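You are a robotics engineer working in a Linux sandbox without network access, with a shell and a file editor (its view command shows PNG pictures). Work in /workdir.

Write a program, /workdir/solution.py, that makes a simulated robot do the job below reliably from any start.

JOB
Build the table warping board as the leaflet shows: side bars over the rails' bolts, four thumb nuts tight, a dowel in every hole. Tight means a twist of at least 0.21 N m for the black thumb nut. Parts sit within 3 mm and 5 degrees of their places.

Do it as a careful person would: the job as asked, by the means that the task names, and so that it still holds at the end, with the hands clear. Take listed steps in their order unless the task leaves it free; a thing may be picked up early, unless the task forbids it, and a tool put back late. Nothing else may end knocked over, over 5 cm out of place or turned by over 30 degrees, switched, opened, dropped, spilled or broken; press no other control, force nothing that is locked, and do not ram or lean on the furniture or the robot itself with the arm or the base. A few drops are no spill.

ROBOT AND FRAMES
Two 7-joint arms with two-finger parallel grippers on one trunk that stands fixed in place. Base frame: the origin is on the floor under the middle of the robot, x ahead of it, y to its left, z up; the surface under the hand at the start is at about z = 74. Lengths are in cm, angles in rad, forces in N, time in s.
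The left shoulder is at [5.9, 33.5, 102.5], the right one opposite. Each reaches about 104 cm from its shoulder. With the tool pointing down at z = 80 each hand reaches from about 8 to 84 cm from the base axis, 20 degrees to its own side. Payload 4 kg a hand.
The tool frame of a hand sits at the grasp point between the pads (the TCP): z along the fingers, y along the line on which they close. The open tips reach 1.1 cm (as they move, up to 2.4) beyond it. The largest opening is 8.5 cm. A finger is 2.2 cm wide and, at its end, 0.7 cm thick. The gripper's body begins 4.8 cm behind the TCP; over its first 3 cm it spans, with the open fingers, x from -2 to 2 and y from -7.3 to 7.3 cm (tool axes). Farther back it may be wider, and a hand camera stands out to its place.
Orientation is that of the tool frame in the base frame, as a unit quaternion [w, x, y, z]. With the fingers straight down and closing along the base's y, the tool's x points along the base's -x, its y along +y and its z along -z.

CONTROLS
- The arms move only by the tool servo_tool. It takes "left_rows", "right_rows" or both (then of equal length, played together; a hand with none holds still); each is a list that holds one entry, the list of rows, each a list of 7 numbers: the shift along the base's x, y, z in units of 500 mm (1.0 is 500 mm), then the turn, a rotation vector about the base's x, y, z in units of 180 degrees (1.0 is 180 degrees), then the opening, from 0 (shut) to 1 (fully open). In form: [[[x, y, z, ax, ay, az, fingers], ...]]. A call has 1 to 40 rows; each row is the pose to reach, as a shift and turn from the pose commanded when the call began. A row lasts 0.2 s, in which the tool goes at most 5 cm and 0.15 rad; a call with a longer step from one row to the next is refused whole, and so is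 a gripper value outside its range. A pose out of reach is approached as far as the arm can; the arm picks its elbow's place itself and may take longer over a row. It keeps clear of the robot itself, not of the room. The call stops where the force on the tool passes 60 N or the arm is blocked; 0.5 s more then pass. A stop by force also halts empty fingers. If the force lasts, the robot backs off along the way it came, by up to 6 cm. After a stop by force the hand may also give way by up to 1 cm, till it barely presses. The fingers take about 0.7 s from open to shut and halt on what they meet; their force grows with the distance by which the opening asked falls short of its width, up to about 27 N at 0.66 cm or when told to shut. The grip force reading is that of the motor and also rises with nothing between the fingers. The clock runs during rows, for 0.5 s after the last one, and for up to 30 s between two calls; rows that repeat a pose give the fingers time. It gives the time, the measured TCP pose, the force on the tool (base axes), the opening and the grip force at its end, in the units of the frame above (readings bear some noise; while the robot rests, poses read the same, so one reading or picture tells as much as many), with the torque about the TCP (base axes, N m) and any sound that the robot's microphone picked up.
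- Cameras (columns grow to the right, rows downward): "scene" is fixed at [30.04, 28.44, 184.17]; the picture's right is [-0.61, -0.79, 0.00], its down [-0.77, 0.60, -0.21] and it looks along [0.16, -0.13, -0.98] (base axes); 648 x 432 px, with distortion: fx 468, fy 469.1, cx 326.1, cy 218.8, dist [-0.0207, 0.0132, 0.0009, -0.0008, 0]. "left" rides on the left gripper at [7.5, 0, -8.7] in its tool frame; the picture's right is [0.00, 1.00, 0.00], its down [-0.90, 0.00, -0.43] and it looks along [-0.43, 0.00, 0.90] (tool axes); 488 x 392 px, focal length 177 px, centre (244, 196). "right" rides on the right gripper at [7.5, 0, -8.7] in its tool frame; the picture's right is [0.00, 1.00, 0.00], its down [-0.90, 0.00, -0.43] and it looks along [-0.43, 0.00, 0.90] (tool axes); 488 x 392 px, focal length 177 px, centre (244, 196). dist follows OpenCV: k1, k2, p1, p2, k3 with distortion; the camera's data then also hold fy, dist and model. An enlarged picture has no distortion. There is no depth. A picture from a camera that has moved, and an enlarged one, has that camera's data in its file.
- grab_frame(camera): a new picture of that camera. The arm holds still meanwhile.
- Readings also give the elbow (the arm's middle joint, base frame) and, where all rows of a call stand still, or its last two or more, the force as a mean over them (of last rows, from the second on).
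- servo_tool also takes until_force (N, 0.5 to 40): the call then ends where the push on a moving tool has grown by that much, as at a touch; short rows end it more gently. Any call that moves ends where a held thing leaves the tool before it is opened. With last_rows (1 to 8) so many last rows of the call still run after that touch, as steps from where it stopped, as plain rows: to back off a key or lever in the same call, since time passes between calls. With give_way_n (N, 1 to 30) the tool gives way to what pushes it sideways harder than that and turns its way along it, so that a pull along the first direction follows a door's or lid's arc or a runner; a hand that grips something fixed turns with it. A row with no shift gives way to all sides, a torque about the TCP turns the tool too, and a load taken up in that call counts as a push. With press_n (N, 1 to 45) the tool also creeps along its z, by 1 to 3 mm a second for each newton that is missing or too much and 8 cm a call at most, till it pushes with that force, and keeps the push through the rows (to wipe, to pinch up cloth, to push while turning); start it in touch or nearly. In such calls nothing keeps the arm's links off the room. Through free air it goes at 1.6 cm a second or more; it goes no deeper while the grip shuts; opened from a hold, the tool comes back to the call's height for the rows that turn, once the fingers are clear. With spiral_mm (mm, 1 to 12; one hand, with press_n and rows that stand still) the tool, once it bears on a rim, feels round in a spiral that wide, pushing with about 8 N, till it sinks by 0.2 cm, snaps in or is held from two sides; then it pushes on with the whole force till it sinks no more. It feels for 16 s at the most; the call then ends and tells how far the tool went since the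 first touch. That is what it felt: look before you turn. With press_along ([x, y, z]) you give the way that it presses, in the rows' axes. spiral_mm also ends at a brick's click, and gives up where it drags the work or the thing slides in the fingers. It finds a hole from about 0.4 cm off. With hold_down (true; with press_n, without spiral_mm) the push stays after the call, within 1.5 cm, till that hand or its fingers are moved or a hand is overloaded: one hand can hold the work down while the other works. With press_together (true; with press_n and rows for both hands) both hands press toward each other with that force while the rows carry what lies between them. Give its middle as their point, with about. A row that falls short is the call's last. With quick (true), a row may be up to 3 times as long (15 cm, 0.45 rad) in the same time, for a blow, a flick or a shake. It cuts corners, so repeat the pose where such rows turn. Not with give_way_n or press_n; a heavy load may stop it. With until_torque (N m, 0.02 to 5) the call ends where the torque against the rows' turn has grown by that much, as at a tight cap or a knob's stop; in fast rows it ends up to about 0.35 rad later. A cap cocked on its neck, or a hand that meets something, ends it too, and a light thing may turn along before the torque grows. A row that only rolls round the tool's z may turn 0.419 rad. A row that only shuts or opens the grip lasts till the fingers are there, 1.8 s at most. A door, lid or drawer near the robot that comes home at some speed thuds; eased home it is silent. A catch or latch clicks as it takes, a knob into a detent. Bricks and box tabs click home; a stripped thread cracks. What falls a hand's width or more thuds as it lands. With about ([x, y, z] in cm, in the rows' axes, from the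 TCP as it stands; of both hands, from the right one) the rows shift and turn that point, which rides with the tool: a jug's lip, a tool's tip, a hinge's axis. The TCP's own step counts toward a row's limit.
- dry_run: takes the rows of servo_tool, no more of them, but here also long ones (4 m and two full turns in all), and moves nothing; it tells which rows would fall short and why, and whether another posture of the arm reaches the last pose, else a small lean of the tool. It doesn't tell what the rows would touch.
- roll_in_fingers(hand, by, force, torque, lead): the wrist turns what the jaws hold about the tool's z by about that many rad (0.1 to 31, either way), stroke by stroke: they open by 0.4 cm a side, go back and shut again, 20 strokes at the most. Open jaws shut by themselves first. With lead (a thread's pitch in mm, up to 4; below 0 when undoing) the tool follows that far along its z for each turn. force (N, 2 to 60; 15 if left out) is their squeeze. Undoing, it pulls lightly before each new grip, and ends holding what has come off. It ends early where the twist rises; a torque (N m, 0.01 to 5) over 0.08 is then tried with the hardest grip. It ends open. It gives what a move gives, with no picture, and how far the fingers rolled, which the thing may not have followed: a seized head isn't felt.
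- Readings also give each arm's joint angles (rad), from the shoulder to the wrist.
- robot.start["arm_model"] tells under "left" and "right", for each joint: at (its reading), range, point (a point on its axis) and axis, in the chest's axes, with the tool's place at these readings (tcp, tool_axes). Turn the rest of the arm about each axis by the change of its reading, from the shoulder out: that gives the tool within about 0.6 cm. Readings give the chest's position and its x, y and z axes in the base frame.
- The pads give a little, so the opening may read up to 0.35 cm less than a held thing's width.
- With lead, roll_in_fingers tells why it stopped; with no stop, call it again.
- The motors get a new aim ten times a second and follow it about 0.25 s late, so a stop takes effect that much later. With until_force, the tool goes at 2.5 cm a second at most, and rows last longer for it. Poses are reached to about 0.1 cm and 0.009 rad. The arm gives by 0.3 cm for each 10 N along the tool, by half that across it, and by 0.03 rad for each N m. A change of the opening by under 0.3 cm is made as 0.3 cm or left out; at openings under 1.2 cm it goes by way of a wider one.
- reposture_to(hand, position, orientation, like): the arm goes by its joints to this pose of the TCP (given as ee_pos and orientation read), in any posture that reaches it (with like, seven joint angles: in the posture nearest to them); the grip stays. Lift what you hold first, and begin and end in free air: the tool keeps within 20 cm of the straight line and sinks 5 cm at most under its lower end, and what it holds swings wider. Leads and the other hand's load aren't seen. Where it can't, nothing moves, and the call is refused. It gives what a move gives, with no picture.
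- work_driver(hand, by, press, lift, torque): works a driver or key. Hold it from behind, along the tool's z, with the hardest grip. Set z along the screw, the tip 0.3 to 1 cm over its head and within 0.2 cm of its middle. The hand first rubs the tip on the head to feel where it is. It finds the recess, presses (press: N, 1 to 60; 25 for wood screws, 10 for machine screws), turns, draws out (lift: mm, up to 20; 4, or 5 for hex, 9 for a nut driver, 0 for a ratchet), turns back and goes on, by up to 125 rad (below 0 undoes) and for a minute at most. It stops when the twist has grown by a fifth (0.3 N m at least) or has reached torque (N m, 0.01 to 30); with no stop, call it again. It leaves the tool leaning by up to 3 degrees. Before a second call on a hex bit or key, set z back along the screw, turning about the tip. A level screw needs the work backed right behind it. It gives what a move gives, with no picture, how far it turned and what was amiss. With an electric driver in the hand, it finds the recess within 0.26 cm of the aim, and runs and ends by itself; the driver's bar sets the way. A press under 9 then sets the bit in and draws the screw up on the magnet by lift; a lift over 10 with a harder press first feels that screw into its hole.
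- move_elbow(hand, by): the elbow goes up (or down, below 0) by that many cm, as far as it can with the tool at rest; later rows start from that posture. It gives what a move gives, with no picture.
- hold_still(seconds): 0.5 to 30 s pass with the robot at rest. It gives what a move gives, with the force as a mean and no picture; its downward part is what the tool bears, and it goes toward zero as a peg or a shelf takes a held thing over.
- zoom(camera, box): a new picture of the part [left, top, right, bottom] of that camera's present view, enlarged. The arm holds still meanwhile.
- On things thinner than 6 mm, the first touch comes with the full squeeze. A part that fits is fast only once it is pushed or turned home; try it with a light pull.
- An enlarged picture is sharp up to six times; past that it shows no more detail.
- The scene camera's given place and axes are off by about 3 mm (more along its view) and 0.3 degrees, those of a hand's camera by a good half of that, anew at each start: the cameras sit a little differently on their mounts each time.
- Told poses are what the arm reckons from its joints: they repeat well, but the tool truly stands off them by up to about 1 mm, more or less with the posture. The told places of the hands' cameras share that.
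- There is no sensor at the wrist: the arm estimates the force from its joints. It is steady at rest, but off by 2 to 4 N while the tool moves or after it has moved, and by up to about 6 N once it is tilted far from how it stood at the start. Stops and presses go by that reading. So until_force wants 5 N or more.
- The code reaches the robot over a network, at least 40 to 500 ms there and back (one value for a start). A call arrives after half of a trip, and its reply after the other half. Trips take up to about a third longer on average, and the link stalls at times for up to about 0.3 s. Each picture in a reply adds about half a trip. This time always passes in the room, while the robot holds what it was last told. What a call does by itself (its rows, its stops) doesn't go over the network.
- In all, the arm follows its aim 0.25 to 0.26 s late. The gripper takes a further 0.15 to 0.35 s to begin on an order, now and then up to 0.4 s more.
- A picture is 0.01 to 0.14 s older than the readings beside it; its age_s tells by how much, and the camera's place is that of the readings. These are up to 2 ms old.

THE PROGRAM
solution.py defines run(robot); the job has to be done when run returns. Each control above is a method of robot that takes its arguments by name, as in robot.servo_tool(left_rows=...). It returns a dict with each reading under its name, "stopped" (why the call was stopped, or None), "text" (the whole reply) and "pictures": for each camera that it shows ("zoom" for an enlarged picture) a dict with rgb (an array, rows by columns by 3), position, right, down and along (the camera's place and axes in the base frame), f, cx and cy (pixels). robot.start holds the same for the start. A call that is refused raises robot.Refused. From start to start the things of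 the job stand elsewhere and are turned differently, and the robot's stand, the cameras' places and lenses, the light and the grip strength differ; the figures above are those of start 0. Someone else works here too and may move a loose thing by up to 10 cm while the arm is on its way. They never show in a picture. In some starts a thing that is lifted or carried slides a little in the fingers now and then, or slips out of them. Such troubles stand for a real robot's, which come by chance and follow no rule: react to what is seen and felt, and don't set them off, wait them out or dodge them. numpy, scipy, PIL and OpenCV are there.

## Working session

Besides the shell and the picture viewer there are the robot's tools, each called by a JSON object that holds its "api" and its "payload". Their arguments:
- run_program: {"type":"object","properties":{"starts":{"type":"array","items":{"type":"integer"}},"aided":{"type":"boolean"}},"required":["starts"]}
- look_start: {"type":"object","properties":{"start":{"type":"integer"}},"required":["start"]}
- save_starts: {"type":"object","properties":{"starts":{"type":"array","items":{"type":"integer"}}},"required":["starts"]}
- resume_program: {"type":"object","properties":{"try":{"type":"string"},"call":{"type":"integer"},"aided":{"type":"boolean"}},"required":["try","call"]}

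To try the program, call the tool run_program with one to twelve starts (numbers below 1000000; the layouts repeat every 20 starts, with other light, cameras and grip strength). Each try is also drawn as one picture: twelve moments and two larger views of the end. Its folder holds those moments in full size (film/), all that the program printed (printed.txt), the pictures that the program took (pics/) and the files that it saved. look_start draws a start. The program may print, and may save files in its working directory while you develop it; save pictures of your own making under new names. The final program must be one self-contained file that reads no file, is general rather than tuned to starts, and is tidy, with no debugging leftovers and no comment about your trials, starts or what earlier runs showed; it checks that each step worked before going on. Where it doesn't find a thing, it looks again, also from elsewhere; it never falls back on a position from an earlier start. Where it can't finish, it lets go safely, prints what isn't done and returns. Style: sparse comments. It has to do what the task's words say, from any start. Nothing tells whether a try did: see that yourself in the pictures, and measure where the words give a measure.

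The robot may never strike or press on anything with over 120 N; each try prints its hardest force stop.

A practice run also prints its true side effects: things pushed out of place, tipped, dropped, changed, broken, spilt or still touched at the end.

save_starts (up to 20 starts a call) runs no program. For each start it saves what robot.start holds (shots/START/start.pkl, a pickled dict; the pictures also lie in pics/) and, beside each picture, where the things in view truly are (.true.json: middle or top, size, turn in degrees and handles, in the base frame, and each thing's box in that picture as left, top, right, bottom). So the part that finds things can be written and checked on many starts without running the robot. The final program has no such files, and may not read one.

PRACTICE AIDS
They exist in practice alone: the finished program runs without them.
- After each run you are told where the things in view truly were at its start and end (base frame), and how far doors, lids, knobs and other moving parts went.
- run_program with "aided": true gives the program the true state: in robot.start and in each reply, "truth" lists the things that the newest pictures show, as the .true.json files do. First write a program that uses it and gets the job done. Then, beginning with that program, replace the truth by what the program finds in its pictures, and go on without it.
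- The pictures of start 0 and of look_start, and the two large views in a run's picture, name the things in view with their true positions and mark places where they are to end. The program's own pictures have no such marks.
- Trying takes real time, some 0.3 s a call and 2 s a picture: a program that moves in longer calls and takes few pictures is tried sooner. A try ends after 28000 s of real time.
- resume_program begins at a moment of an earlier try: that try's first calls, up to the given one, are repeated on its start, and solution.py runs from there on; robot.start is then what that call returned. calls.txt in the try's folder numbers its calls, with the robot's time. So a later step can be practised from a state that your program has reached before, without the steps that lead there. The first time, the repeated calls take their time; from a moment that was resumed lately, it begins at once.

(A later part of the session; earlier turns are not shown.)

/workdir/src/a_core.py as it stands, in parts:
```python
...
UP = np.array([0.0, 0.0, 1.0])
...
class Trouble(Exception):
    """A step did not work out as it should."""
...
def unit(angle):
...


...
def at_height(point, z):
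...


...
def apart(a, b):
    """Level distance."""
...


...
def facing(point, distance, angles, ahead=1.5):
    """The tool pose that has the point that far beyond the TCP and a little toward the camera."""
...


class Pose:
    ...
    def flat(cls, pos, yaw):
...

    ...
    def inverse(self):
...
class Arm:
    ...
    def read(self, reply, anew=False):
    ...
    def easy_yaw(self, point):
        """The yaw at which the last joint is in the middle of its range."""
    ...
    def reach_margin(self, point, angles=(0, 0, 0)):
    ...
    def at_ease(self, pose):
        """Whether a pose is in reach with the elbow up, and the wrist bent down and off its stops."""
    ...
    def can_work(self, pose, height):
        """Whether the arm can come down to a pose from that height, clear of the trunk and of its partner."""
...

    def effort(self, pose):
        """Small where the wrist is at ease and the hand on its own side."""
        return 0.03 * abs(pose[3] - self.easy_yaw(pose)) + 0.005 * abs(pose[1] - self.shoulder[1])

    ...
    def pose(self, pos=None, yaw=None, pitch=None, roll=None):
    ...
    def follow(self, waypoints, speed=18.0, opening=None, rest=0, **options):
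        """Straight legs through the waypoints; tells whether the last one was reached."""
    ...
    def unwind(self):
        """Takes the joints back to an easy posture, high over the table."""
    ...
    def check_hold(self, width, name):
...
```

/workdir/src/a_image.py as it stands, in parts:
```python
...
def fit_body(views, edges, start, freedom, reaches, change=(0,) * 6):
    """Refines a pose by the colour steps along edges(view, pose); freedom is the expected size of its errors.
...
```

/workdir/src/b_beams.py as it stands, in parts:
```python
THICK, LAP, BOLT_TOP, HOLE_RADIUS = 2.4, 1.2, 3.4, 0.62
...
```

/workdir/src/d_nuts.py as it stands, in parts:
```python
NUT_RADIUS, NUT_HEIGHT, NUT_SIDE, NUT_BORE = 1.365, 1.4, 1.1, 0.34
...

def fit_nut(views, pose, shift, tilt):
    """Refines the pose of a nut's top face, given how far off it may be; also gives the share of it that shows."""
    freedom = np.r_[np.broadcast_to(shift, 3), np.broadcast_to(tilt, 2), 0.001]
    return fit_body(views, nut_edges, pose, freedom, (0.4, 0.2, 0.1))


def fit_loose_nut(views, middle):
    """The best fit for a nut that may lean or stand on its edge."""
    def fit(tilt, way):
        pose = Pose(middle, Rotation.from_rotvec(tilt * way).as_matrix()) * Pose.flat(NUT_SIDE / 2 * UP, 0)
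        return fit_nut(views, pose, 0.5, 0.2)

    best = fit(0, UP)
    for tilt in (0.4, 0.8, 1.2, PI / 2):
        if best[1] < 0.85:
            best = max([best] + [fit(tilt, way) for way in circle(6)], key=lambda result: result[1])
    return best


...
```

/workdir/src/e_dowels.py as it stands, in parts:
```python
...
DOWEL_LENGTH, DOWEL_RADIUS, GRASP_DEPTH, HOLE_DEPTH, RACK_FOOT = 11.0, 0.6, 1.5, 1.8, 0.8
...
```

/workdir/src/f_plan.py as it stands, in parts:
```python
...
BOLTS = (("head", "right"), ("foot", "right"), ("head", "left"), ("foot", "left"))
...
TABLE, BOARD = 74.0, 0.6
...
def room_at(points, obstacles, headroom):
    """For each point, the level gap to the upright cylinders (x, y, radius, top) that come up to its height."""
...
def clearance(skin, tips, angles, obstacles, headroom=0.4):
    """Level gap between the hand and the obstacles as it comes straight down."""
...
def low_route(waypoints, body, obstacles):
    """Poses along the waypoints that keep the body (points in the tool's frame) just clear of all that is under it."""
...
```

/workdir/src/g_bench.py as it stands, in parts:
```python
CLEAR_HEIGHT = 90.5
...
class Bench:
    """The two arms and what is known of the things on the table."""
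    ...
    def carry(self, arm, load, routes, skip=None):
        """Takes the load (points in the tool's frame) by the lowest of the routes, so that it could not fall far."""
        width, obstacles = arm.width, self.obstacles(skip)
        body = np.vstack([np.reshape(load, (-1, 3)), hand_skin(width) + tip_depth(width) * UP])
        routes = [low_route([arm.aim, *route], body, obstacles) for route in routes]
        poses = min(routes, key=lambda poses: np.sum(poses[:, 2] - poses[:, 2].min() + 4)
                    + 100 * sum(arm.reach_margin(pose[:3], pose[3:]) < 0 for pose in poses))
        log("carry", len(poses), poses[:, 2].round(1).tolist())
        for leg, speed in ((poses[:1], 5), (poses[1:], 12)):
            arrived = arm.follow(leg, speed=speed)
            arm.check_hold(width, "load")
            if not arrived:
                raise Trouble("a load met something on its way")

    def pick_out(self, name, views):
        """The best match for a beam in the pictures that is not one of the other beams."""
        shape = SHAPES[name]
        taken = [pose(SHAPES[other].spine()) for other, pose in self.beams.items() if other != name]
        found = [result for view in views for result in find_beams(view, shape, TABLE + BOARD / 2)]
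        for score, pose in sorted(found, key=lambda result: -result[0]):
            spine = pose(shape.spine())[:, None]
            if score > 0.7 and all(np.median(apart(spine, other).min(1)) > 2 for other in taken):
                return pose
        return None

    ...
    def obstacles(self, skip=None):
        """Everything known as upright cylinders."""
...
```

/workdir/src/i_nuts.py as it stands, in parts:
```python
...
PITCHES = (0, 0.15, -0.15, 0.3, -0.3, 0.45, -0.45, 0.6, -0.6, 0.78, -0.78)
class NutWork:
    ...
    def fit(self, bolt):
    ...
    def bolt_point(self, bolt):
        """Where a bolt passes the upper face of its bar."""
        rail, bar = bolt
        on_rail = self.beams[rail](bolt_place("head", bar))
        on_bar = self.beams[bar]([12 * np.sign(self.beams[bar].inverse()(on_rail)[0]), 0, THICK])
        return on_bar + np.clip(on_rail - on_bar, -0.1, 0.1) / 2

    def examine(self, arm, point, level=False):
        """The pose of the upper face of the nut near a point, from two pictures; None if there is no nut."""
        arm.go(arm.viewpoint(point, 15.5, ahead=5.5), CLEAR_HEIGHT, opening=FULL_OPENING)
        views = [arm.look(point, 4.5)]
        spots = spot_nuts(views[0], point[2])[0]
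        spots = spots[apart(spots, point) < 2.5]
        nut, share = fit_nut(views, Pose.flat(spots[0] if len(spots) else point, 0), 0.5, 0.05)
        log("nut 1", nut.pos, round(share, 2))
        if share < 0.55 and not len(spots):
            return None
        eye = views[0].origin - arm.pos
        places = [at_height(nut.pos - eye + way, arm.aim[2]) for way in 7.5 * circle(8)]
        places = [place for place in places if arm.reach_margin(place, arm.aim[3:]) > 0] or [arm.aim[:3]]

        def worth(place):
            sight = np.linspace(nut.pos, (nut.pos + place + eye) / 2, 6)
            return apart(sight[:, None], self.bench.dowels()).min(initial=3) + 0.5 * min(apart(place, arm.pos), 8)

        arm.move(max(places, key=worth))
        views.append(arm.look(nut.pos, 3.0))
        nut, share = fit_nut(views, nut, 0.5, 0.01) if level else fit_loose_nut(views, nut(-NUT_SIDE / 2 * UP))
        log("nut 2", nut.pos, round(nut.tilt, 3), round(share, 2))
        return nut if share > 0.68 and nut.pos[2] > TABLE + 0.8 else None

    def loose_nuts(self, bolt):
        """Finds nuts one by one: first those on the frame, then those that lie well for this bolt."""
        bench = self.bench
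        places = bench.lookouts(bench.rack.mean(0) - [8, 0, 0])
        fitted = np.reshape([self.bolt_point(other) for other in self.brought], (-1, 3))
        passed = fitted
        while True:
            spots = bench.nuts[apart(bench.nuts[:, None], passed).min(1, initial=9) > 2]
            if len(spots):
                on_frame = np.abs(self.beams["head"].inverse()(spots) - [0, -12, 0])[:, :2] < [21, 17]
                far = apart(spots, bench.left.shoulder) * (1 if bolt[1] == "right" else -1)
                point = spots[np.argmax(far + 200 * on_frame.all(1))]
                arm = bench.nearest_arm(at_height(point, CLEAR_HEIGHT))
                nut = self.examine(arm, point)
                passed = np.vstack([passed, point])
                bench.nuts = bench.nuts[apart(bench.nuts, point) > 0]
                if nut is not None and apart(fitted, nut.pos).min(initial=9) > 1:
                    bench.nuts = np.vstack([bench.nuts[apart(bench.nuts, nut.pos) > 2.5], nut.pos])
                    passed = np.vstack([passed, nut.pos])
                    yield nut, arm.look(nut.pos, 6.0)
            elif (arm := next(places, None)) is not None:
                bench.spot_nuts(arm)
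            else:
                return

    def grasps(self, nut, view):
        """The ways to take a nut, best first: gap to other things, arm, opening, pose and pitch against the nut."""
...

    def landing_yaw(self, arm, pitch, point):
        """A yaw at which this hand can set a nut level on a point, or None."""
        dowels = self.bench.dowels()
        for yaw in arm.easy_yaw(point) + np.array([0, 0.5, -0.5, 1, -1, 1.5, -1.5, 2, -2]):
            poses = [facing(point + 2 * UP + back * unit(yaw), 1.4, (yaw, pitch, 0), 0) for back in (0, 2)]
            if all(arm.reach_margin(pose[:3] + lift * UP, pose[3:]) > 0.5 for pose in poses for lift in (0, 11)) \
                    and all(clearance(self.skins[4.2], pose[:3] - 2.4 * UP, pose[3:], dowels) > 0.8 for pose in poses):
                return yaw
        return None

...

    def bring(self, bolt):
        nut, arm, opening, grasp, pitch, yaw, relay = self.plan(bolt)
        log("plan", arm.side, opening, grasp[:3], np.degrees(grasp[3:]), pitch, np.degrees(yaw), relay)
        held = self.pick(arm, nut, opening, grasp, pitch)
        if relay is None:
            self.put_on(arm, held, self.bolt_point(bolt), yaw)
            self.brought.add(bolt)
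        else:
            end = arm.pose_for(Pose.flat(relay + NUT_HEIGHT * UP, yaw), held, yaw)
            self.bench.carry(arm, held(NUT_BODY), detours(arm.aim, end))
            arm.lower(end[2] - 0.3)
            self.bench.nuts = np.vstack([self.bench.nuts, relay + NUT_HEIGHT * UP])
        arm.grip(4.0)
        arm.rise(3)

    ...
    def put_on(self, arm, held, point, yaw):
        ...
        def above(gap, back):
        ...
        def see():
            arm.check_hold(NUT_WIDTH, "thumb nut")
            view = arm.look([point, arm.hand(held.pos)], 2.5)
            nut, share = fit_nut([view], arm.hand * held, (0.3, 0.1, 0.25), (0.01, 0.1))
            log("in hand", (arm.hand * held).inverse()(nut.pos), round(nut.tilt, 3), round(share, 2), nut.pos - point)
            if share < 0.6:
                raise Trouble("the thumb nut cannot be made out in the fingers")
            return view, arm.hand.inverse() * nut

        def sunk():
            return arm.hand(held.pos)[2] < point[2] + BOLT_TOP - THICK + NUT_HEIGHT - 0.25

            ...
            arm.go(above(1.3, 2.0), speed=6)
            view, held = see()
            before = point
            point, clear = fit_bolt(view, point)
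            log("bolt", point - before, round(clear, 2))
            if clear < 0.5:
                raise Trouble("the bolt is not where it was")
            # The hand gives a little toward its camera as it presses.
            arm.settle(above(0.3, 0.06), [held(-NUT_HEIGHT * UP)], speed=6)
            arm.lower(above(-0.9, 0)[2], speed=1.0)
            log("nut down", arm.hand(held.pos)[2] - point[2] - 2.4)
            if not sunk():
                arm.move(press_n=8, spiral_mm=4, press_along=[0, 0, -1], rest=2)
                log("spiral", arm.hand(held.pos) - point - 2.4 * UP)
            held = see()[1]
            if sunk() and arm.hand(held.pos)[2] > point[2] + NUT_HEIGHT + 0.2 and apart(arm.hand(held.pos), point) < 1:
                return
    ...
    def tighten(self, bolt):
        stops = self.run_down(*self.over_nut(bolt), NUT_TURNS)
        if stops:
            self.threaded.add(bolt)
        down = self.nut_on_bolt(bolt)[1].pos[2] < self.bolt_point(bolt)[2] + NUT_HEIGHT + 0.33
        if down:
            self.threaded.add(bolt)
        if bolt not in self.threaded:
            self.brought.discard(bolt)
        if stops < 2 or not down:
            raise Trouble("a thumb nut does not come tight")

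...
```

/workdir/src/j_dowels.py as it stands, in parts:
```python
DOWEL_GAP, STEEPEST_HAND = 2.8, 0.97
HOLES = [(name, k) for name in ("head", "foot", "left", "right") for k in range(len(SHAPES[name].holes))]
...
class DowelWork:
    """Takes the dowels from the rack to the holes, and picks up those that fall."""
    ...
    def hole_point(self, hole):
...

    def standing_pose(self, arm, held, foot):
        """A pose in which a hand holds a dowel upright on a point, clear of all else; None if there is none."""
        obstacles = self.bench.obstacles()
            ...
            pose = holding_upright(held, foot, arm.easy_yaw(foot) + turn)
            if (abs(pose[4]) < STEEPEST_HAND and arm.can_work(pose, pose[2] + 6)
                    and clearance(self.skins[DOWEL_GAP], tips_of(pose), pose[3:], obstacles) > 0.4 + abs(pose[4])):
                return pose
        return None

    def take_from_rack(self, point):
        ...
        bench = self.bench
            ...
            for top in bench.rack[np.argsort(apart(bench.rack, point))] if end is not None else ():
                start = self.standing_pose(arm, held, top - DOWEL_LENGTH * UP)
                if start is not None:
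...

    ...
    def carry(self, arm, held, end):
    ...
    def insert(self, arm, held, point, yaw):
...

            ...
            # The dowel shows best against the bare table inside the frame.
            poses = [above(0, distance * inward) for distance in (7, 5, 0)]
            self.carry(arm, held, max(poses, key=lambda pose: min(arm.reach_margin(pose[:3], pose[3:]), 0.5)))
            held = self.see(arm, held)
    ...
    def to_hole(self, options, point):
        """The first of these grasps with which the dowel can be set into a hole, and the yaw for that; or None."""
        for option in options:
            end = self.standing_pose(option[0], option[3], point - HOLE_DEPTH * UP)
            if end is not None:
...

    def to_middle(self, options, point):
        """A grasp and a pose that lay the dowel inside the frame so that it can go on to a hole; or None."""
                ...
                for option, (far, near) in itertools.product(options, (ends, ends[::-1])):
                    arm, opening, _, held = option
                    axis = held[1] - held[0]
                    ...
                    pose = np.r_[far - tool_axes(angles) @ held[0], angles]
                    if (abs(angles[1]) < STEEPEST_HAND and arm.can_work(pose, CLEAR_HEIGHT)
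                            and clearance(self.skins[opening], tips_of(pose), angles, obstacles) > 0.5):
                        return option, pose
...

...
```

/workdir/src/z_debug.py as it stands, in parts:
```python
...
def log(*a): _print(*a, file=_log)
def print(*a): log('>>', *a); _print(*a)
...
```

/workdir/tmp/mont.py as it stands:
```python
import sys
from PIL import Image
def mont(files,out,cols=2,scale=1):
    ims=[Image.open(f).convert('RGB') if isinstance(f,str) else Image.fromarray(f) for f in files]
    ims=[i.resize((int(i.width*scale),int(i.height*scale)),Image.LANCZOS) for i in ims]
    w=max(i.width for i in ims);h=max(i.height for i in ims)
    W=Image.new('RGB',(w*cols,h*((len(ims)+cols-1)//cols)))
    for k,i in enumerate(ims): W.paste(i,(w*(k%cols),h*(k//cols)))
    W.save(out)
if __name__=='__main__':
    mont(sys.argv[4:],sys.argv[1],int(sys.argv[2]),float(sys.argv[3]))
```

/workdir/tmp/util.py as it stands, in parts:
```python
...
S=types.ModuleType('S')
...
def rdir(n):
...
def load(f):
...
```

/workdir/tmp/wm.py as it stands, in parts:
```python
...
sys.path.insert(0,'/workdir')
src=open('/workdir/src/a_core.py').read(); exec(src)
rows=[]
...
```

```bash
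cd /workdir && python3 - <<'EOF'
def rep(a,b):
    global s
    assert s.count(a)==1,(a,s.count(a))
    s=s.replace(a,b)
p='src/d_nuts.py'; s=open(p).read()
rep("def fit_nut(views, pose, shift, tilt):","def fit_nut(views, pose, shift, tilt, reaches=(0.4, 0.2, 0.1)):")
rep("return fit_body(views, nut_edges, pose, freedom, (0.4, 0.2, 0.1))","return fit_body(views, nut_edges, pose, freedom, reaches)")
rep('''def fit_loose_nut(views''','''def fit_held_nut(view, pose):
    """The best fit for a nut in the fingers, where it may have slid or tipped."""
    fits = [fit_nut([view], pose, (0.3, 0.1, 0.25), (0.01, 0.1), (reach, 0.15, 0.1)) for reach in (0.15, 0.4, 0.7)]
    return max(fits, key=lambda fit: fit[1] - 0.1 * np.linalg.norm(fit[0].pos - pose.pos))


def fit_loose_nut(views''')
open(p,'w').write(s)

p='src/i_nuts.py'; s=open(p).read()
rep("        return on_bar + np.clip(on_rail - on_bar, -0.1, 0.1) / 2\n","        return at_height(on_bar + np.clip(on_rail - on_bar, -0.1, 0.1) / 2, TABLE + THICK)\n")
rep("return nut if share > 0.68 and","return nut if share > (0.58 if level else 0.68) and")
rep("nut, share = fit_nut([view], arm.hand * held, (0.3, 0.1, 0.25), (0.01, 0.1))","nut, share = fit_held_nut(view, arm.hand * held)")
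rep("+ NUT_HEIGHT - 0.25","+ NUT_HEIGHT - 0.11")
rep("above(0.3, 0.06)","above(0.4, 0.04)")
rep("+ NUT_HEIGHT + 0.33","+ NUT_HEIGHT + 0.36")
rep('''        passed = fitted
        while True:
''','''        passed, missing = fitted, len(BOLTS) - len(fitted)
        while missing:
''')
rep('''                    passed = np.vstack([passed, nut.pos])
''','''                    passed, missing = np.vstack([passed, nut.pos]), missing - 1
''')
a=s.index("    def landing_yaw(self"); b=s.index("    def bring(self")
s=s[:a]+'''    def landings(self, arm, pitch, point):
        """The poses in which this hand can set a nut level on a point, easiest first."""
        dowels, found = self.bench.dowels(), []
        for yaw in arm.easy_yaw(point) + np.array(sorted(np.linspace(-2.1, 2.1, 15), key=abs)):
            poses = [facing(point + 2 * UP + back * unit(yaw), 1.4, (yaw, pitch, 0), 0) for back in (0, 2)]
            if all(arm.can_work(pose, CLEAR_HEIGHT)
                   and clearance(self.skins[4.2], pose[:3] - 2.4 * UP, pose[3:], dowels) > 0.8 for pose in poses):
                found.append(poses[0])
        return found

    def plan(self, bolt):
        """A nut and a way to take it to the bolt, or else to a place inside the frame that both arms reach."""
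        relays = self.beams["head"]([[6, -12, 0], [0, -9, 0]])
        tight_ones = []
        for nut, view in self.loose_nuts(bolt):
            nut = nut if nut.tilt > 0.08 else Pose.flat(nut.pos, 0)
            options = self.grasps(nut, view)
            for relay in (None, *relays):
                point = self.bolt_point(bolt) if relay is None else relay
                landings = {(arm, pitch): self.landings(arm, pitch, point) for arm in self.bench.arms
                            for pitch in PITCHES if abs(pitch) <= 0.3 or relay is not None}
                for gap, arm, opening, grasp, pitch in options:
                    end = next((end for end in landings.get((arm, pitch), ()) if arm.can_turn(grasp, end)), None)
                    if end is not None:
                        found = nut, arm, opening, grasp, pitch, end[3], relay
                        if gap > 0.15:
                            return found
                        tight_ones.append((gap, found))
        if not tight_ones:
            raise Trouble("no thumb nut is to be seen within reach")
        return max(tight_ones, key=lambda entry: entry[0])[1]

'''+s[b:]
open(p,'w').write(s)

p='src/a_core.py'; s=open(p).read()
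rep('''    def effort(self''','''    def can_turn(self, start, end):
        """Whether the wrist stays at ease between two tilted poses."""
        return max(abs(start[4]), abs(end[4])) < 0.35 or all(map(self.at_ease, np.linspace(start, end, 7)[1:-1]))

    def effort(self''')
open(p,'w').write(s)

p='src/g_bench.py'; s=open(p).read()
a=s.index("        routes = [low_route("); b=s.index("    def pick_out(self")
s=s[:a]+'''        for again in (False, True):
            if again:
                arm.unwind()
            poses = min((low_route([arm.aim, *route], body, obstacles) for route in routes),
                        key=lambda poses: np.sum(poses[:, 2] - poses[:, 2].min() + 4)
                        + 100 * sum(not arm.at_ease(pose) for pose in poses))
            log("carry", len(poses), poses[:, 2].round(1).tolist())
            arrived = arm.follow(poses[:1], speed=5)
            arm.check_hold(width, "load")
            arrived = arrived and arm.follow(poses[1:], speed=12)
            arm.check_hold(width, "load")
            if arrived:
                return
            if arm.reply["stopped"] or skip:
                break
        raise Trouble("a load could not be brought along its way")

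'''+s[b:]
open(p,'w').write(s)

p='src/j_dowels.py'; s=open(p).read()
rep('''    def standing_pose(self, arm, held, foot):
        """A pose in which a hand holds a dowel upright on a point, clear of all else; None if there is none."""''',
'''    def standing_pose(self, arm, held, foot, other=None):
        """A pose clear of all else with the dowel upright on a point, to go with another pose; or None."""''')
rep('''            if (abs(pose[4]) < STEEPEST_HAND and arm.can_work(pose, pose[2] + 6)
''','''            if (abs(pose[4]) < STEEPEST_HAND and arm.can_work(pose, pose[2] + 6)
                    and (other is None or arm.can_turn(other, pose))
''')
rep("start = self.standing_pose(arm, held, top - DOWEL_LENGTH * UP)","start = self.standing_pose(arm, held, top - DOWEL_LENGTH * UP, end)")
rep("end = self.standing_pose(option[0], option[3], point - HOLE_DEPTH * UP)","end = self.standing_pose(option[0], option[3], point - HOLE_DEPTH * UP, option[2])")
rep("arm, opening, _, held = option","arm, opening, start, held = option")
rep("if (abs(angles[1]) < STEEPEST_HAND and arm.can_work(pose, CLEAR_HEIGHT)\n","if (abs(angles[1]) < STEEPEST_HAND and arm.can_work(pose, CLEAR_HEIGHT) and arm.can_turn(start, pose)\n")
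rep("self.carry(arm, held, max(poses, key=lambda pose: min(arm.reach_margin(pose[:3], pose[3:]), 0.5)))","self.carry(arm, held, max(poses, key=arm.at_ease))")
rep("for distance in (7, 5, 0)]","for distance in (7, 5, 3, 0)]")
open(p,'w').write(s)
EOF
cat > tmp/nh.py <<'EOF'
from util import *
import re
for run in ('29.15','28.15','29.11','26.13','27.6'):
    L=open(rdir(run)+'/log.txt').read().split('\n')
    for i,l in enumerate(L):
        if l.startswith('in hand') and l.count('[')==2 and L[i-1].startswith('  view'):
            v=view(run,int(L[i-1].split()[1]))
            if len(re.findall(r'\] [-\d.]+ [\d.]+ \[',l))==0: continue
            hand=S.Pose(v.tcp,v.tool)
            for d in ([0,0,0],[0.2,0,-0.4]):
                guess=S.Pose.flat(hand([0,0,1.27])+d,np.arctan2(-v.tool[1,0],-v.tool[0,0]))
                nut,sh=S.fit_held_nut(v,guess)
                print(run,L[i-1].split()[1],hand.inverse()(nut.pos).round(2),round(nut.tilt,3),round(sh,2),end=' | ')
            print(l[8:45])
EOF
cd tmp && python3 nh.py
```

```text
29.15 57 [-0.19  0.05  1.34] 0.01 1.0 | 29.15 57 [-0.2   0.05  1.37] 0.015 1.0 | [ 0.01  0.05 -0.01] 0.012 1.0 [-1.46 
29.15 58 [-0.16  0.05  1.31] 0.003 1.0 | 29.15 58 [-0.17  0.05  1.32] 0.005 1.0 | [-0.04  0.    0.03] 0.004 1.0 [-0.01 
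29.15 69 [0.13 0.05 1.3 ] 0.01 0.97 | 29.15 69 [0.12 0.05 1.31] 0.011 0.97 | [ 0.    0.05 -0.  ] 0.01 0.97 [-1.02 
29.15 70 [0.15 0.05 1.27] 0.0 1.0 | 29.15 70 [0.14 0.06 1.28] 0.001 1.0 | [ 0.34 -0.01 -0.7 ] 0.326 0.79 [-0.24
29.15 71 [-0.28  0.05  1.95] 0.019 0.94 | 29.15 71 [-0.32  0.05  2.  ] 0.019 0.93 | [-0.36  0.01  1.22] 0.016 0.75 [-0.84
29.15 72 [0.31 0.06 1.31] 0.016 0.93 | 29.15 72 [0.28 0.06 1.34] 0.014 0.93 | [ 0.1   0.   -0.26] 0.053 0.9 [-0.08 
29.15 73 [0.36 0.06 1.27] 0.079 0.99 | 29.15 73 [0.32 0.06 1.33] 0.089 0.96 | [-0.02 -0.   -0.08] 0.089 0.94 [-0.92
29.15 74 [0.33 0.06 1.3 ] 0.014 0.9 | 29.15 74 [0.32 0.06 1.32] 0.011 0.9 | [0.   0.   0.03] 0.024 0.87 [-0.04 -0
29.15 84 [-0.04 -0.02  1.32] 0.007 0.98 | 29.15 84 [ 0.44 -0.03  1.22] 0.491 0.82 | [ 0.01 -0.02 -0.02] 0.008 0.98 [-1.34
29.15 85 [-0.02 -0.02  1.29] 0.002 1.0 | 29.15 85 [ 0.46 -0.03  1.19] 0.479 0.74 | [-0.02 -0.    0.02] 0.002 1.0 [-0.02 
29.15 95 [-0.13 -0.02  1.37] 0.005 1.0 | 29.15 95 [0.19 0.02 1.62] 0.592 0.55 | [ 0.   -0.02 -0.11] 0.005 1.0 [-1.99 
29.15 96 [-0.09 -0.02  1.33] 0.002 1.0 | 29.15 96 [-0.1  -0.02  1.34] 0.003 1.0 | [-0.04 -0.    0.03] 0.003 1.0 [ 0.01 
29.15 106 [-0.   -0.01  1.31] 0.011 1.0 | 29.15 106 [-0.02 -0.01  1.33] 0.009 1.0 | [-0.03 -0.01 -0.02] 0.013 1.0 [-0.79 
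29.15 107 [ 0.02 -0.01  1.29] 0.003 1.0 | 29.15 107 [ 0.01 -0.01  1.3 ] 0.005 1.0 | [-0.02 -0.01  0.03] 0.004 1.0 [ 0.02 
28.15 58 [-0.08  0.02  1.14] 0.022 1.0 | 28.15 58 [-0.13  0.02  1.26] 0.069 0.63 | [-0.12  0.02  0.13] 0.023 1.0 [-1.39 
28.15 59 [-0.05  0.02  1.11] 0.003 1.0 | 28.15 59 [-0.06  0.02  1.12] 0.004 1.0 | [-0.04 -0.    0.04] 0.003 1.0 [-0.03 
28.15 70 [0.19 0.   1.25] 0.004 1.0 | 28.15 70 [0.18 0.   1.27] 0.005 1.0 | [-0.04  0.01  0.02] 0.002 1.0 [-0.95 
28.15 71 [0.22 0.01 1.2 ] 0.001 1.0 | 28.15 71 [0.21 0.01 1.22] 0.003 1.0 | [ 0.34  0.   -0.68] 0.325 0.76 [-0.19
28.15 72 [-0.2   0.02  1.89] 0.02 0.91 | 28.15 72 [-0.21  0.01  1.91] 0.016 0.94 | [-0.36  0.01  1.17] 0.016 0.78 [-0.87
28.15 82 [-0.04  0.01  1.22] 0.007 1.0 | 28.15 82 [ 0.44 -0.02  1.13] 0.478 0.75 | [0.03 0.01 0.05] 0.009 1.0 [-1.39  1.
28.15 83 [-0.01  0.01  1.18] 0.001 1.0 | 28.15 83 [ 0.45 -0.    1.11] 0.483 0.74 | [-0.03 -0.01  0.04] 0.002 1.0 [-0.02 
28.15 93 [-0.21 -0.01  1.35] 0.008 1.0 | 28.15 93 [-0.25 -0.    1.42] 0.025 0.69 | [ 0.04 -0.01 -0.06] 0.008 1.0 [-2.03 
28.15 94 [-0.2  -0.    1.31] 0.003 1.0 | 28.15 94 [-0.21 -0.    1.32] 0.004 1.0 | [-0.01  0.    0.04] 0.004 1.0 [-0.02 
28.15 104 [0.01 0.01 1.24] 0.003 0.98 | 28.15 104 [-0.    0.01  1.26] 0.003 0.98 | [0.01 0.01 0.03] 0.003 0.98 [-0.71 -1
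28.15 105 [0.03 0.01 1.21] 0.003 1.0 | 28.15 105 [0.02 0.01 1.23] 0.005 1.0 | [-0.02 -0.    0.03] 0.004 1.0 [-0.06 
29.11 61 [-0.12  0.05  1.31] 0.025 0.98 | 29.11 61 [0.27 0.06 1.47] 0.63 0.66 | [-0.06  0.06 -0.01] 0.025 0.98 [-1.52
29.11 62 [-0.09  0.05  1.28] 0.002 1.0 | 29.11 62 [-0.09  0.05  1.3 ] 0.004 1.0 | [-0.04 -0.01  0.02] 0.003 1.0 [-0.02 
29.11 73 [-0.03  0.03  1.24] 0.005 0.98 | 29.11 73 [0.47 0.04 1.09] 0.469 0.79 | [-0.    0.03  0.  ] 0.008 0.98 [-1.07
29.11 74 [0.02 0.04 1.18] 0.003 1.0 | 29.11 74 [0.01 0.04 1.2 ] 0.005 1.0 | [-0.04  0.01  0.06] 0.004 1.0 [ 0.02 
29.11 75 [0.01 0.03 1.22] 0.024 0.98 | 29.11 75 [0.5  0.04 1.04] 0.461 0.79 | [ 0.01 -0.   -0.04] 0.024 0.98 [-1.14
29.11 76 [0.04 0.04 1.19] 0.003 1.0 | 29.11 76 [0.03 0.04 1.2 ] 0.005 1.0 | [-0.03  0.    0.03] 0.005 1.0 [-0.02 
29.11 77 [0.05 0.03 1.23] 0.045 0.98 | 29.11 77 [0.52 0.04 1.02] 0.438 0.88 | [-0.01 -0.   -0.04] 0.046 0.98 [-1.11
29.11 78 [0.08 0.04 1.18] 0.001 1.0 | 29.11 78 [0.07 0.04 1.19] 0.0 1.0 | [-0.03  0.01  0.06] 0.002 1.0 [ 0.01 
29.11 88 [-0.1   0.04  1.41] 0.021 1.0 | 29.11 88 [0.36 0.04 1.31] 0.473 0.82 | [ 0.05  0.04 -0.06] 0.02 1.0 [-1.36  
29.11 89 [-0.08  0.04  1.38] 0.004 1.0 | 29.11 89 [0.4  0.03 1.27] 0.493 0.83 | [-0.02  0.    0.03] 0.005 1.0 [0.02 0
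29.11 99 [-0.08  0.03  1.36] 0.008 1.0 | 29.11 99 [0.41 0.04 1.23] 0.476 0.87 | [ 0.09  0.03 -0.12] 0.01 1.0 [-2.09 -
29.11 100 [-0.04  0.04  1.31] 0.001 0.95 | 29.11 100 [0.42 0.02 1.22] 0.472 0.84 | [-0.05  0.01  0.04] 0.002 0.94 [-0.  
29.11 110 [-0.05  0.03  1.69] 0.028 1.0 | 29.11 110 [-0.06  0.03  1.71] 0.027 0.98 | [ 0.03  0.03 -0.07] 0.029 1.0 [-0.94 
29.11 111 [-0.01  0.04  1.67] 0.002 0.98 | 29.11 111 [-0.01  0.04  1.68] 0.001 0.98 | [-0.04  0.01  0.02] 0.003 0.98 [-0.03
26.13 52 [-0.02  0.02  1.25] 0.002 1.0 | 26.13 52 [-0.03  0.02  1.27] 0.001 1.0 | [ 0.02  0.02 -0.02] 0.002 1.0 [-1.66 
26.13 53 [0.02 0.02 1.19] 0.006 1.0 | 26.13 53 [0.01 0.02 1.21] 0.004 1.0 | [-0.05 -0.    0.06] 0.006 1.0 [ 0.03 
26.13 67 [-0.13  0.02  1.68] 0.011 0.97 | 26.13 67 [-0.14  0.02  1.7 ] 0.009 0.97 | [ 0.01  0.02 -0.  ] 0.009 0.97 [-1.06
26.13 68 [-0.1   0.02  1.51] 0.093 1.0 | 26.13 68 [-0.11  0.02  1.53] 0.095 1.0 | [-0.08 -0.    0.15] 0.096 1.0 [ 0.07 
26.13 78 [ 0.04 -0.01  1.28] 0.004 1.0 | 26.13 78 [ 0.52 -0.02  1.15] 0.472 0.84 | [-0.   -0.01  0.01] 0.007 1.0 [-2.   
26.13 79 [ 0.08 -0.01  1.22] 0.001 1.0 | 26.13 79 [ 0.56 -0.01  1.09] 0.468 0.72 | [-0.05 -0.    0.06] 0.004 1.0 [ 0.   
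26.13 99 [0.1  0.02 1.64] 0.007 0.98 | 26.13 99 [0.09 0.02 1.66] 0.005 0.98 | [-0.01  0.02  0.05] 0.006 0.98 [-0.6 
26.13 100 [0.12 0.02 1.61] 0.005 1.0 | 26.13 100 [0.11 0.02 1.63] 0.004 1.0 | [-0.02  0.    0.04] 0.004 1.0 [ 0.   
27.6 52 [-0.03 -0.02  1.33] 0.005 0.97 | 27.6 52 [-0.04 -0.01  1.36] 0.017 0.97 | [ 0.05 -0.02 -0.05] 0.005 0.97 [-1.81
27.6 53 [-0.   -0.02  1.31] 0.002 0.95 | 27.6 53 [-0.01 -0.02  1.32] 0.004 0.95 | [-0.02  0.    0.02] 0.003 0.95 [ 0.01
27.6 70 [0.16 0.   1.26] 0.015 1.0 | 27.6 70 [0.15 0.   1.28] 0.014 1.0 | [-0.4   0.02  0.32] 0.308 0.81 [-0.86
27.6 71 [ 0.32 -0.01  1.21] 0.025 0.85 | 27.6 71 [ 0.3  -0.02  1.23] 0.024 0.86 | [ 0.17 -0.03 -0.26] 0.032 0.81 [0.09 
27.6 81 [-0.04  0.    1.33] 0.004 1.0 | 27.6 81 [0.43 0.01 1.21] 0.469 0.83 | [ 0.03  0.01 -0.09] 0.004 1.0 [-2.   
27.6 82 [-0.02  0.    1.3 ] 0.004 1.0 | 27.6 82 [-0.03  0.    1.32] 0.005 1.0 | [-0.02 -0.    0.03] 0.005 1.0 [-0.02 
27.6 92 [-0.01  0.    1.25] 0.01 0.92 | 27.6 92 [0.45 0.   1.16] 0.46 0.74 | [0.02 0.   0.03] 0.01 0.9 [-1.89  0.6
27.6 93 [-0.03  0.01  1.28] 0.003 1.0 | 27.6 93 [0.44 0.01 1.18] 0.478 0.81 | [ 0.02  0.   -0.03] 0.003 1.0 [-0.02 
```

```bash
cd /workdir && python3 - <<'EOF'
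p='src/d_nuts.py'; s=open(p).read()
a=s.index("def fit_held_nut"); b=s.index("def fit_loose_nut")
s=s[:a]+'''def fit_held_nut(view, pose):
    """The best fit for a nut in the fingers, where it may have slid or tipped."""
    fits = []
    for down, ahead in itertools.product((0, 0.3, -0.3, 0.6), (0, 0.3, -0.3)):
        start = Pose(pose.pos - down * UP + ahead * view.tool[:, 0], pose.axes)
        fits.append(fit_nut([view], start, (0.3, 0.1, 0.25), (0.01, 0.1), (0.2, 0.15, 0.1)))
        if fits[-1][1] > 0.93:
            break
    return max(fits, key=lambda fit: fit[1] - 0.2 * fit[0].tilt)


'''+s[b:]
open(p,'w').write(s)
EOF
cd tmp && sed -i 's/for d in (\[0,0,0\],\[0.2,0,-0.4\])/for d in ([0,0,0.5],[0.2,0,-0.4],[-0.3,0.1,0.2])/; s/print(run,L\[i-1\].split()\[1\],/print(/' nh.py && time python3 nh.py | cut -c1-110
```

```text
[-0.17  0.05  1.32] 0.007 1.0 | [-0.2   0.05  1.37] 0.013 1.0 | [-0.18  0.05  1.34] 0.01 1.0 | [ 0.01  0.05 -0
[-0.14  0.05  1.28] 0.001 1.0 | [-0.17  0.05  1.33] 0.005 1.0 | [-0.15  0.05  1.3 ] 0.003 1.0 | [-0.04  0.    
[0.15 0.05 1.27] 0.008 0.98 | [0.12 0.05 1.31] 0.011 0.97 | [0.14 0.05 1.28] 0.009 0.98 | [ 0.    0.05 -0.  ] 
[0.16 0.05 1.25] 0.002 1.0 | [0.14 0.06 1.28] 0.001 1.0 | [0.15 0.05 1.26] 0.001 1.0 | [ 0.34 -0.01 -0.7 ] 0.3
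[0.1  0.05 1.36] 0.256 0.94 | [-0.3   0.05  1.98] 0.02 0.94 | [0.12 0.05 1.34] 0.294 0.97 | [-0.36  0.01  1.22
[0.31 0.06 1.31] 0.015 0.94 | [0.27 0.06 1.37] 0.012 0.93 | [0.29 0.05 1.34] 0.015 0.91 | [ 0.1   0.   -0.26] 
[0.37 0.05 1.26] 0.08 0.96 | [0.32 0.06 1.33] 0.082 0.95 | [0.34 0.05 1.31] 0.091 0.96 | [-0.02 -0.   -0.08] 0
[0.37 0.06 1.25] 0.021 0.91 | [0.33 0.06 1.3 ] 0.009 0.91 | [0.33 0.05 1.31] 0.009 0.9 | [0.   0.   0.03] 0.02
[-0.02 -0.02  1.29] 0.004 0.98 | [-0.05 -0.02  1.34] 0.01 1.0 | [-0.03 -0.02  1.31] 0.006 0.98 | [ 0.01 -0.02 
[-0.   -0.02  1.27] 0.001 1.0 | [-0.03 -0.02  1.31] 0.004 1.0 | [-0.01 -0.02  1.28] 0.001 1.0 | [-0.02 -0.    
[-0.11 -0.02  1.35] 0.003 1.0 | [-0.14 -0.02  1.39] 0.007 1.0 | [-0.13 -0.02  1.37] 0.005 1.0 | [ 0.   -0.02 -
[-0.07 -0.02  1.3 ] 0.002 1.0 | [-0.11 -0.02  1.35] 0.004 1.0 | [-0.09 -0.02  1.32] 0.001 1.0 | [-0.04 -0.    
[ 0.01 -0.01  1.29] 0.014 1.0 | [-0.05  0.    1.39] 0.013 0.95 | [ 0.   -0.01  1.3 ] 0.012 1.0 | [-0.03 -0.01 
[ 0.03 -0.01  1.26] 0.0 1.0 | [ 0.   -0.01  1.31] 0.006 1.0 | [ 0.02 -0.01  1.28] 0.001 1.0 | [-0.02 -0.01  0.
[-0.06  0.02  1.12] 0.019 1.0 | [-0.09  0.02  1.17] 0.024 1.0 | [-0.07  0.01  1.14] 0.021 1.0 | [-0.12  0.02  
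[-0.04  0.02  1.08] 0.001 1.0 | [-0.07  0.02  1.13] 0.005 1.0 | [-0.05  0.01  1.1 ] 0.002 1.0 | [-0.04 -0.    
[0.2  0.   1.23] 0.004 1.0 | [0.18 0.   1.27] 0.004 1.0 | [0.2  0.   1.24] 0.005 1.0 | [-0.04  0.01  0.02] 0.0
[0.23 0.01 1.17] 0.001 1.0 | [0.21 0.01 1.21] 0.003 1.0 | [0.23 0.01 1.19] 0.0 1.0 | [ 0.34  0.   -0.68] 0.325
[0.18 0.01 1.31] 0.238 0.96 | [-0.19  0.01  1.88] 0.012 0.94 | [0.23 0.01 1.25] 0.277 0.97 | [-0.36  0.01  1.1
[-0.02  0.01  1.2 ] 0.006 1.0 | [-0.05  0.01  1.24] 0.01 1.0 | [-0.04  0.01  1.22] 0.008 1.0 | [0.03 0.01 0.05
[0.   0.01 1.16] 0.002 1.0 | [-0.02  0.01  1.2 ] 0.003 1.0 | [-0.03  0.01  1.2 ] 0.0 1.0 | [-0.03 -0.01  0.04]
[-0.19 -0.01  1.33] 0.007 1.0 | [-0.24 -0.    1.4 ] 0.02 0.95 | [-0.21 -0.01  1.35] 0.009 1.0 | [ 0.04 -0.01 -
[-0.18 -0.    1.29] 0.0 1.0 | [-0.2  -0.    1.32] 0.003 1.0 | [-0.2  -0.01  1.31] 0.002 1.0 | [-0.01  0.    0.
[0.03 0.01 1.21] 0.006 1.0 | [-0.01  0.01  1.27] 0.003 0.98 | [0.02 0.01 1.23] 0.004 1.0 | [0.01 0.01 0.03] 0.
[0.05 0.01 1.19] 0.001 1.0 | [0.02 0.01 1.23] 0.006 1.0 | [0.04 0.   1.2 ] 0.002 1.0 | [-0.02 -0.    0.03] 0.0
[-0.1   0.05  1.28] 0.029 0.98 | [-0.14  0.05  1.33] 0.023 0.98 | [-0.11  0.05  1.3 ] 0.026 0.98 | [-0.06  0.0
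[-0.07  0.05  1.26] 0.001 1.0 | [-0.1   0.05  1.3 ] 0.004 1.0 | [-0.09  0.04  1.28] 0.001 0.98 | [-0.04 -0.01 
[-0.01  0.03  1.22] 0.004 0.98 | [-0.04  0.03  1.27] 0.007 0.98 | [-0.03  0.03  1.25] 0.005 0.98 | [-0.    0.0
[0.03 0.04 1.16] 0.001 1.0 | [0.   0.04 1.2 ] 0.005 1.0 | [0.01 0.04 1.19] 0.001 1.0 | [-0.04  0.01  0.06] 0.0
[0.02 0.03 1.2 ] 0.021 0.98 | [-0.    0.04  1.24] 0.026 0.98 | [0.01 0.03 1.22] 0.023 1.0 | [ 0.01 -0.   -0.04
[0.05 0.04 1.17] 0.001 1.0 | [0.03 0.04 1.21] 0.005 1.0 | [0.04 0.03 1.19] 0.004 1.0 | [-0.03  0.    0.03] 0.0
[0.06 0.03 1.21] 0.044 0.98 | [0.03 0.03 1.25] 0.048 1.0 | [0.06 0.03 1.22] 0.044 1.0 | [-0.01 -0.   -0.04] 0.
[0.1  0.04 1.15] 0.004 1.0 | [0.07 0.04 1.19] 0.001 1.0 | [0.09 0.03 1.17] 0.002 1.0 | [-0.03  0.01  0.06] 0.0
[-0.05  0.04  1.32] 0.009 0.98 | [-0.12  0.04  1.43] 0.018 1.0 | [-0.1   0.04  1.4 ] 0.022 1.0 | [ 0.05  0.04 
[-0.07  0.04  1.36] 0.002 1.0 | [-0.09  0.04  1.4 ] 0.007 1.0 | [-0.07  0.04  1.37] 0.003 1.0 | [-0.02  0.    
[-0.07  0.04  1.34] 0.009 1.0 | [-0.1   0.03  1.38] 0.007 1.0 | [-0.08  0.03  1.35] 0.009 1.0 | [ 0.09  0.03 -
[-0.02  0.04  1.29] 0.003 0.95 | [-0.05  0.04  1.33] 0.002 0.94 | [-0.03  0.04  1.31] 0.001 0.97 | [-0.05  0.0
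[-0.03  0.03  1.65] 0.025 1.0 | [-0.06  0.03  1.71] 0.027 0.98 | [-0.05  0.02  1.69] 0.03 0.98 | [ 0.03  0.03 
[0.01 0.04 1.65] 0.006 0.98 | [-0.01  0.04  1.68] 0.001 0.98 | [-0.02  0.04  1.7 ] 0.001 1.0 | [-0.04  0.01  0
[-0.01  0.02  1.23] 0.005 1.0 | [-0.04  0.02  1.27] 0.001 1.0 | [-0.01  0.02  1.24] 0.003 1.0 | [ 0.02  0.02 -
[0.04 0.02 1.17] 0.008 1.0 | [0.01 0.02 1.21] 0.003 1.0 | [0.01 0.02 1.21] 0.01 0.97 | [-0.05 -0.    0.06] 0.0
[-0.12  0.02  1.67] 0.011 0.95 | [-0.15  0.02  1.7 ] 0.009 0.98 | [-0.12  0.02  1.66] 0.012 0.97 | [ 0.01  0.0
[-0.08  0.02  1.48] 0.09 1.0 | [-0.12  0.02  1.53] 0.095 1.0 | [-0.09  0.02  1.5 ] 0.091 1.0 | [-0.08 -0.    0
[ 0.06 -0.01  1.25] 0.003 1.0 | [ 0.02 -0.01  1.3 ] 0.005 1.0 | [ 0.04 -0.01  1.28] 0.003 1.0 | [-0.   -0.01  
[ 0.1  -0.01  1.19] 0.004 1.0 | [ 0.07 -0.01  1.24] 0.002 1.0 | [ 0.09 -0.01  1.21] 0.002 1.0 | [-0.05 -0.    
[0.12 0.02 1.62] 0.01 0.98 | [0.09 0.02 1.66] 0.005 0.98 | [0.1  0.01 1.64] 0.015 1.0 | [-0.01  0.02  0.05] 0.
[0.14 0.02 1.59] 0.008 1.0 | [0.11 0.02 1.63] 0.004 1.0 | [0.12 0.02 1.61] 0.01 1.0 | [-0.02  0.    0.04] 0.00
[-0.01 -0.02  1.31] 0.002 0.97 | [-0.04 -0.02  1.35] 0.007 0.97 | [-0.02 -0.02  1.32] 0.003 0.97 | [ 0.05 -0.0
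[ 0.02 -0.02  1.28] 0.002 0.97 | [-0.02 -0.02  1.33] 0.005 0.95 | [ 0.   -0.02  1.3 ] 0.001 0.95 | [-0.02  0. 
[0.18 0.   1.23] 0.018 1.0 | [0.15 0.   1.28] 0.014 1.0 | [0.17 0.01 1.25] 0.016 0.98 | [-0.4   0.02  0.32] 0.
[ 0.32 -0.01  1.2 ] 0.029 0.85 | [ 0.3  -0.02  1.23] 0.024 0.86 | [0.34 0.01 1.16] 0.021 0.84 | [ 0.17 -0.03 -
[-0.03  0.    1.31] 0.002 1.0 | [-0.05  0.    1.35] 0.006 1.0 | [-0.04  0.    1.33] 0.003 1.0 | [ 0.03  0.01 -
[-0.    0.01  1.28] 0.002 1.0 | [-0.03  0.    1.32] 0.006 1.0 | [-0.01  0.    1.3 ] 0.003 1.0 | [-0.02 -0.    
[-0.02  0.    1.26] 0.008 0.92 | [-0.03 -0.    1.28] 0.007 0.92 | [-0.03  0.    1.29] 0.006 0.94 | [0.02 0.   
[-0.01  0.01  1.26] 0.001 0.98 | [-0.04  0.01  1.3 ] 0.005 1.0 | [-0.02  0.01  1.27] 0.002 0.98 | [ 0.02  0.  
real	0m17.113s
user	0m16.808s
sys	0m0.470s
```

```bash
cd /workdir && cat tmp/dr.py; ls tmp/*.py | tr '\n' ' '; grep -l "to_middle" tmp/*.py
```

```text
from util import *
def drops():
    for d in sorted(glob.glob('/workdir/runs/027_start*')):
        s=d.split('start')[1]
        fs=sorted(glob.glob(d+'/drop*.pkl'))
        if s=='6': fs=fs[:1]
        for f in fs:
            D=pickle.load(open(f,'rb')); D['run']='27.'+s; D['id']=f[-6:-4]; yield D
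if __name__=='__main__':
    ims=[];last={}
    for D in drops(): last[D['run']]=D
    for r,D in last.items():
        im=u8(view(r,D['first']+2).rgb); cv2.putText(im,r,(5,15),0,0.5,(255,255,0)); ims.append(im)
    ims.append(u8(view('27.6',45).rgb))
    mont(ims,'m.png',4); print(len(list(drops())))
    print([t for t in last['27.10']['truth'] if 'dowel' in str(t)][2])
tmp/a1.py tmp/a2.py tmp/a3.py tmp/a4.py tmp/a5.py tmp/a6.py tmp/a7.py tmp/a8.py tmp/a9.py tmp/ba.py tmp/ba2.py tmp/boltcheck.py tmp/cams.py tmp/dd.py tmp/dh.py tmp/dr.py tmp/ds.py tmp/ds2.py tmp/dv.py tmp/dv2.py tmp/lgv.py tmp/mkstate.py tmp/mm.py tmp/mont.py tmp/nf.py tmp/nh.py tmp/ns.py tmp/ns2.py tmp/nutfit2.py tmp/nutfit3.py tmp/nutfit4.py tmp/nuth.py tmp/o1.py tmp/o2.py tmp/o3.py tmp/o4.py tmp/o5.py tmp/rect.py tmp/sheet.py tmp/surv.py tmp/t1.py tmp/t10.py tmp/t11.py tmp/t2.py tmp/t3.py tmp/t4.py tmp/t5.py tmp/t6.py tmp/t7.py tmp/t8.py tmp/t9.py tmp/util.py tmp/wm.py 
```

```bash
cd /workdir && cat > tmp/fp.py <<'EOF'
from util import *
import time,collections
S.log=lambda *a:None
class Rb: start=pickle.load(open(glob.glob('/workdir/shots/*/start.pkl')[0],'rb'))
def bench_of(d):
    b=S.Bench(Rb())
    b.beams.update({k:S.Pose(*p) for k,p in d['beams'].items()})
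    b.rack,b.standing,b.nuts=(np.array(d[k],float).reshape(-1,3) for k in ('rack','standing','nuts'))
    b.rack_body=np.array(d.get('rack_body',[]),float).reshape(-1,3); b.backdrop=np.array(d.get('backdrop',[]),float).reshape(-1,4)
    return b
def states():
    for r in ('29.11','29.12','29.15','27.1','27.2','27.3','27.4','27.6','27.9','27.10','26.13'):
        ds=[pickle.load(open(f,'rb')) for f in sorted(glob.glob(rdir(r)+'/state*.pkl'))]
        ds=[d for d in ds if d['step']=='fill']
        if ds: yield r,ds[0]
def scene(d,n):
    b=bench_of(d); w=S.DowelWork(b)
    b.standing=np.reshape([w.hole_point(h)+9.2*S.UP for h in S.HOLES[:n]],(-1,3))
    b.rack=b.rack[np.argsort(S.apart(b.rack,b.beams['head'].pos))][n+1:]
    return b,w,w.hole_point(S.HOLES[n])
if __name__=='__main__':
  rng=np.random.default_rng(int(sys.argv[1])); C=collections.Counter()
  for r,d in states():
    line=''
    for trial in range(int(sys.argv[2])):
        n=rng.integers(0,12); b,w,point=scene(d,n); ob=b.obstacles()
        while True:
            c=b.beams['head']([rng.uniform(-16,30),rng.uniform(-28,4),0]); c[2]=74.6
            ends=c+np.outer([-5.5,5.5],S.unit(rng.uniform(0,7)))
            if S.room_at(np.linspace(*ends,12),ob,0.3).min()>0.6: break
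        t=time.time(); opts=w.grasps(ends,ob)
        k='H' if w.to_hole(opts,point) else 'M' if opts and w.to_middle(opts,point) else 'D' if not opts else 'X'
        C[k]+=1
        if k in 'DX': print('  ',r,n,k,len(opts),b.beams['head'].inverse()(ends)[:,:2].round(1).tolist(),round(time.time()-t,1))
        line+=k+f'{time.time()-t:.0f} '
    print(r,b.beams['head'].pos.round(0),line,flush=True)
  print(C)
EOF
cd tmp && time python3 fp.py 0 8
```

```text
29.11 [55. 19. 74.] H0 M0 H0 H0 H0 M0 M0 M0 
29.12 [55. 12. 74.] H0 H0 M0 M0 M0 H0 H0 M0 
   29.15 11 D 0 [[-12.9, -20.8], [-11.0, -9.9]] 0.0
29.15 [54. 22. 74.] M0 H0 M2 D0 M0 M1 M0 M0 
   27.1 7 X 26 [[10.0, -18.0], [9.9, -7.0]] 2.3
27.1 [49. 10. 74.] M0 H0 M0 X2 H0 M0 M0 H0 
   27.2 7 X 46 [[-7.6, -13.1], [1.1, -19.8]] 2.2
27.2 [55. 20. 74.] H0 M0 M0 H0 M0 M0 H0 X2 
27.3 [57. 16. 74.] H0 M0 M0 H0 H0 H0 H0 M0 
27.4 [57. 14. 74.] M0 H0 H0 M0 H0 H0 H0 M0 
27.6 [55. 10. 74.] H0 M0 M0 H0 M0 H0 M0 H0 
27.9 [60. 15. 74.] M0 H0 H0 H0 H0 M0 M0 H0 
   27.10 7 X 28 [[13.0, -11.6], [2.0, -12.6]] 2.2
   27.10 7 X 9 [[24.9, -27.1], [13.9, -27.6]] 2.3
27.10 [51. 15. 74.] M0 M0 M0 M0 X2 X2 M0 M0 
   26.13 7 X 26 [[31.3, -21.8], [20.6, -24.4]] 4.7
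   26.13 11 D 0 [[-9.0, -6.2], [1.8, -4.6]] 0.1
26.13 [50. 14. 74.] M0 H0 M0 X5 M0 H0 M0 D0 
Counter({'M': 45, 'H': 36, 'X': 5, 'D': 2})
real	0m31.355s
user	0m31.182s
sys	0m0.089s
```

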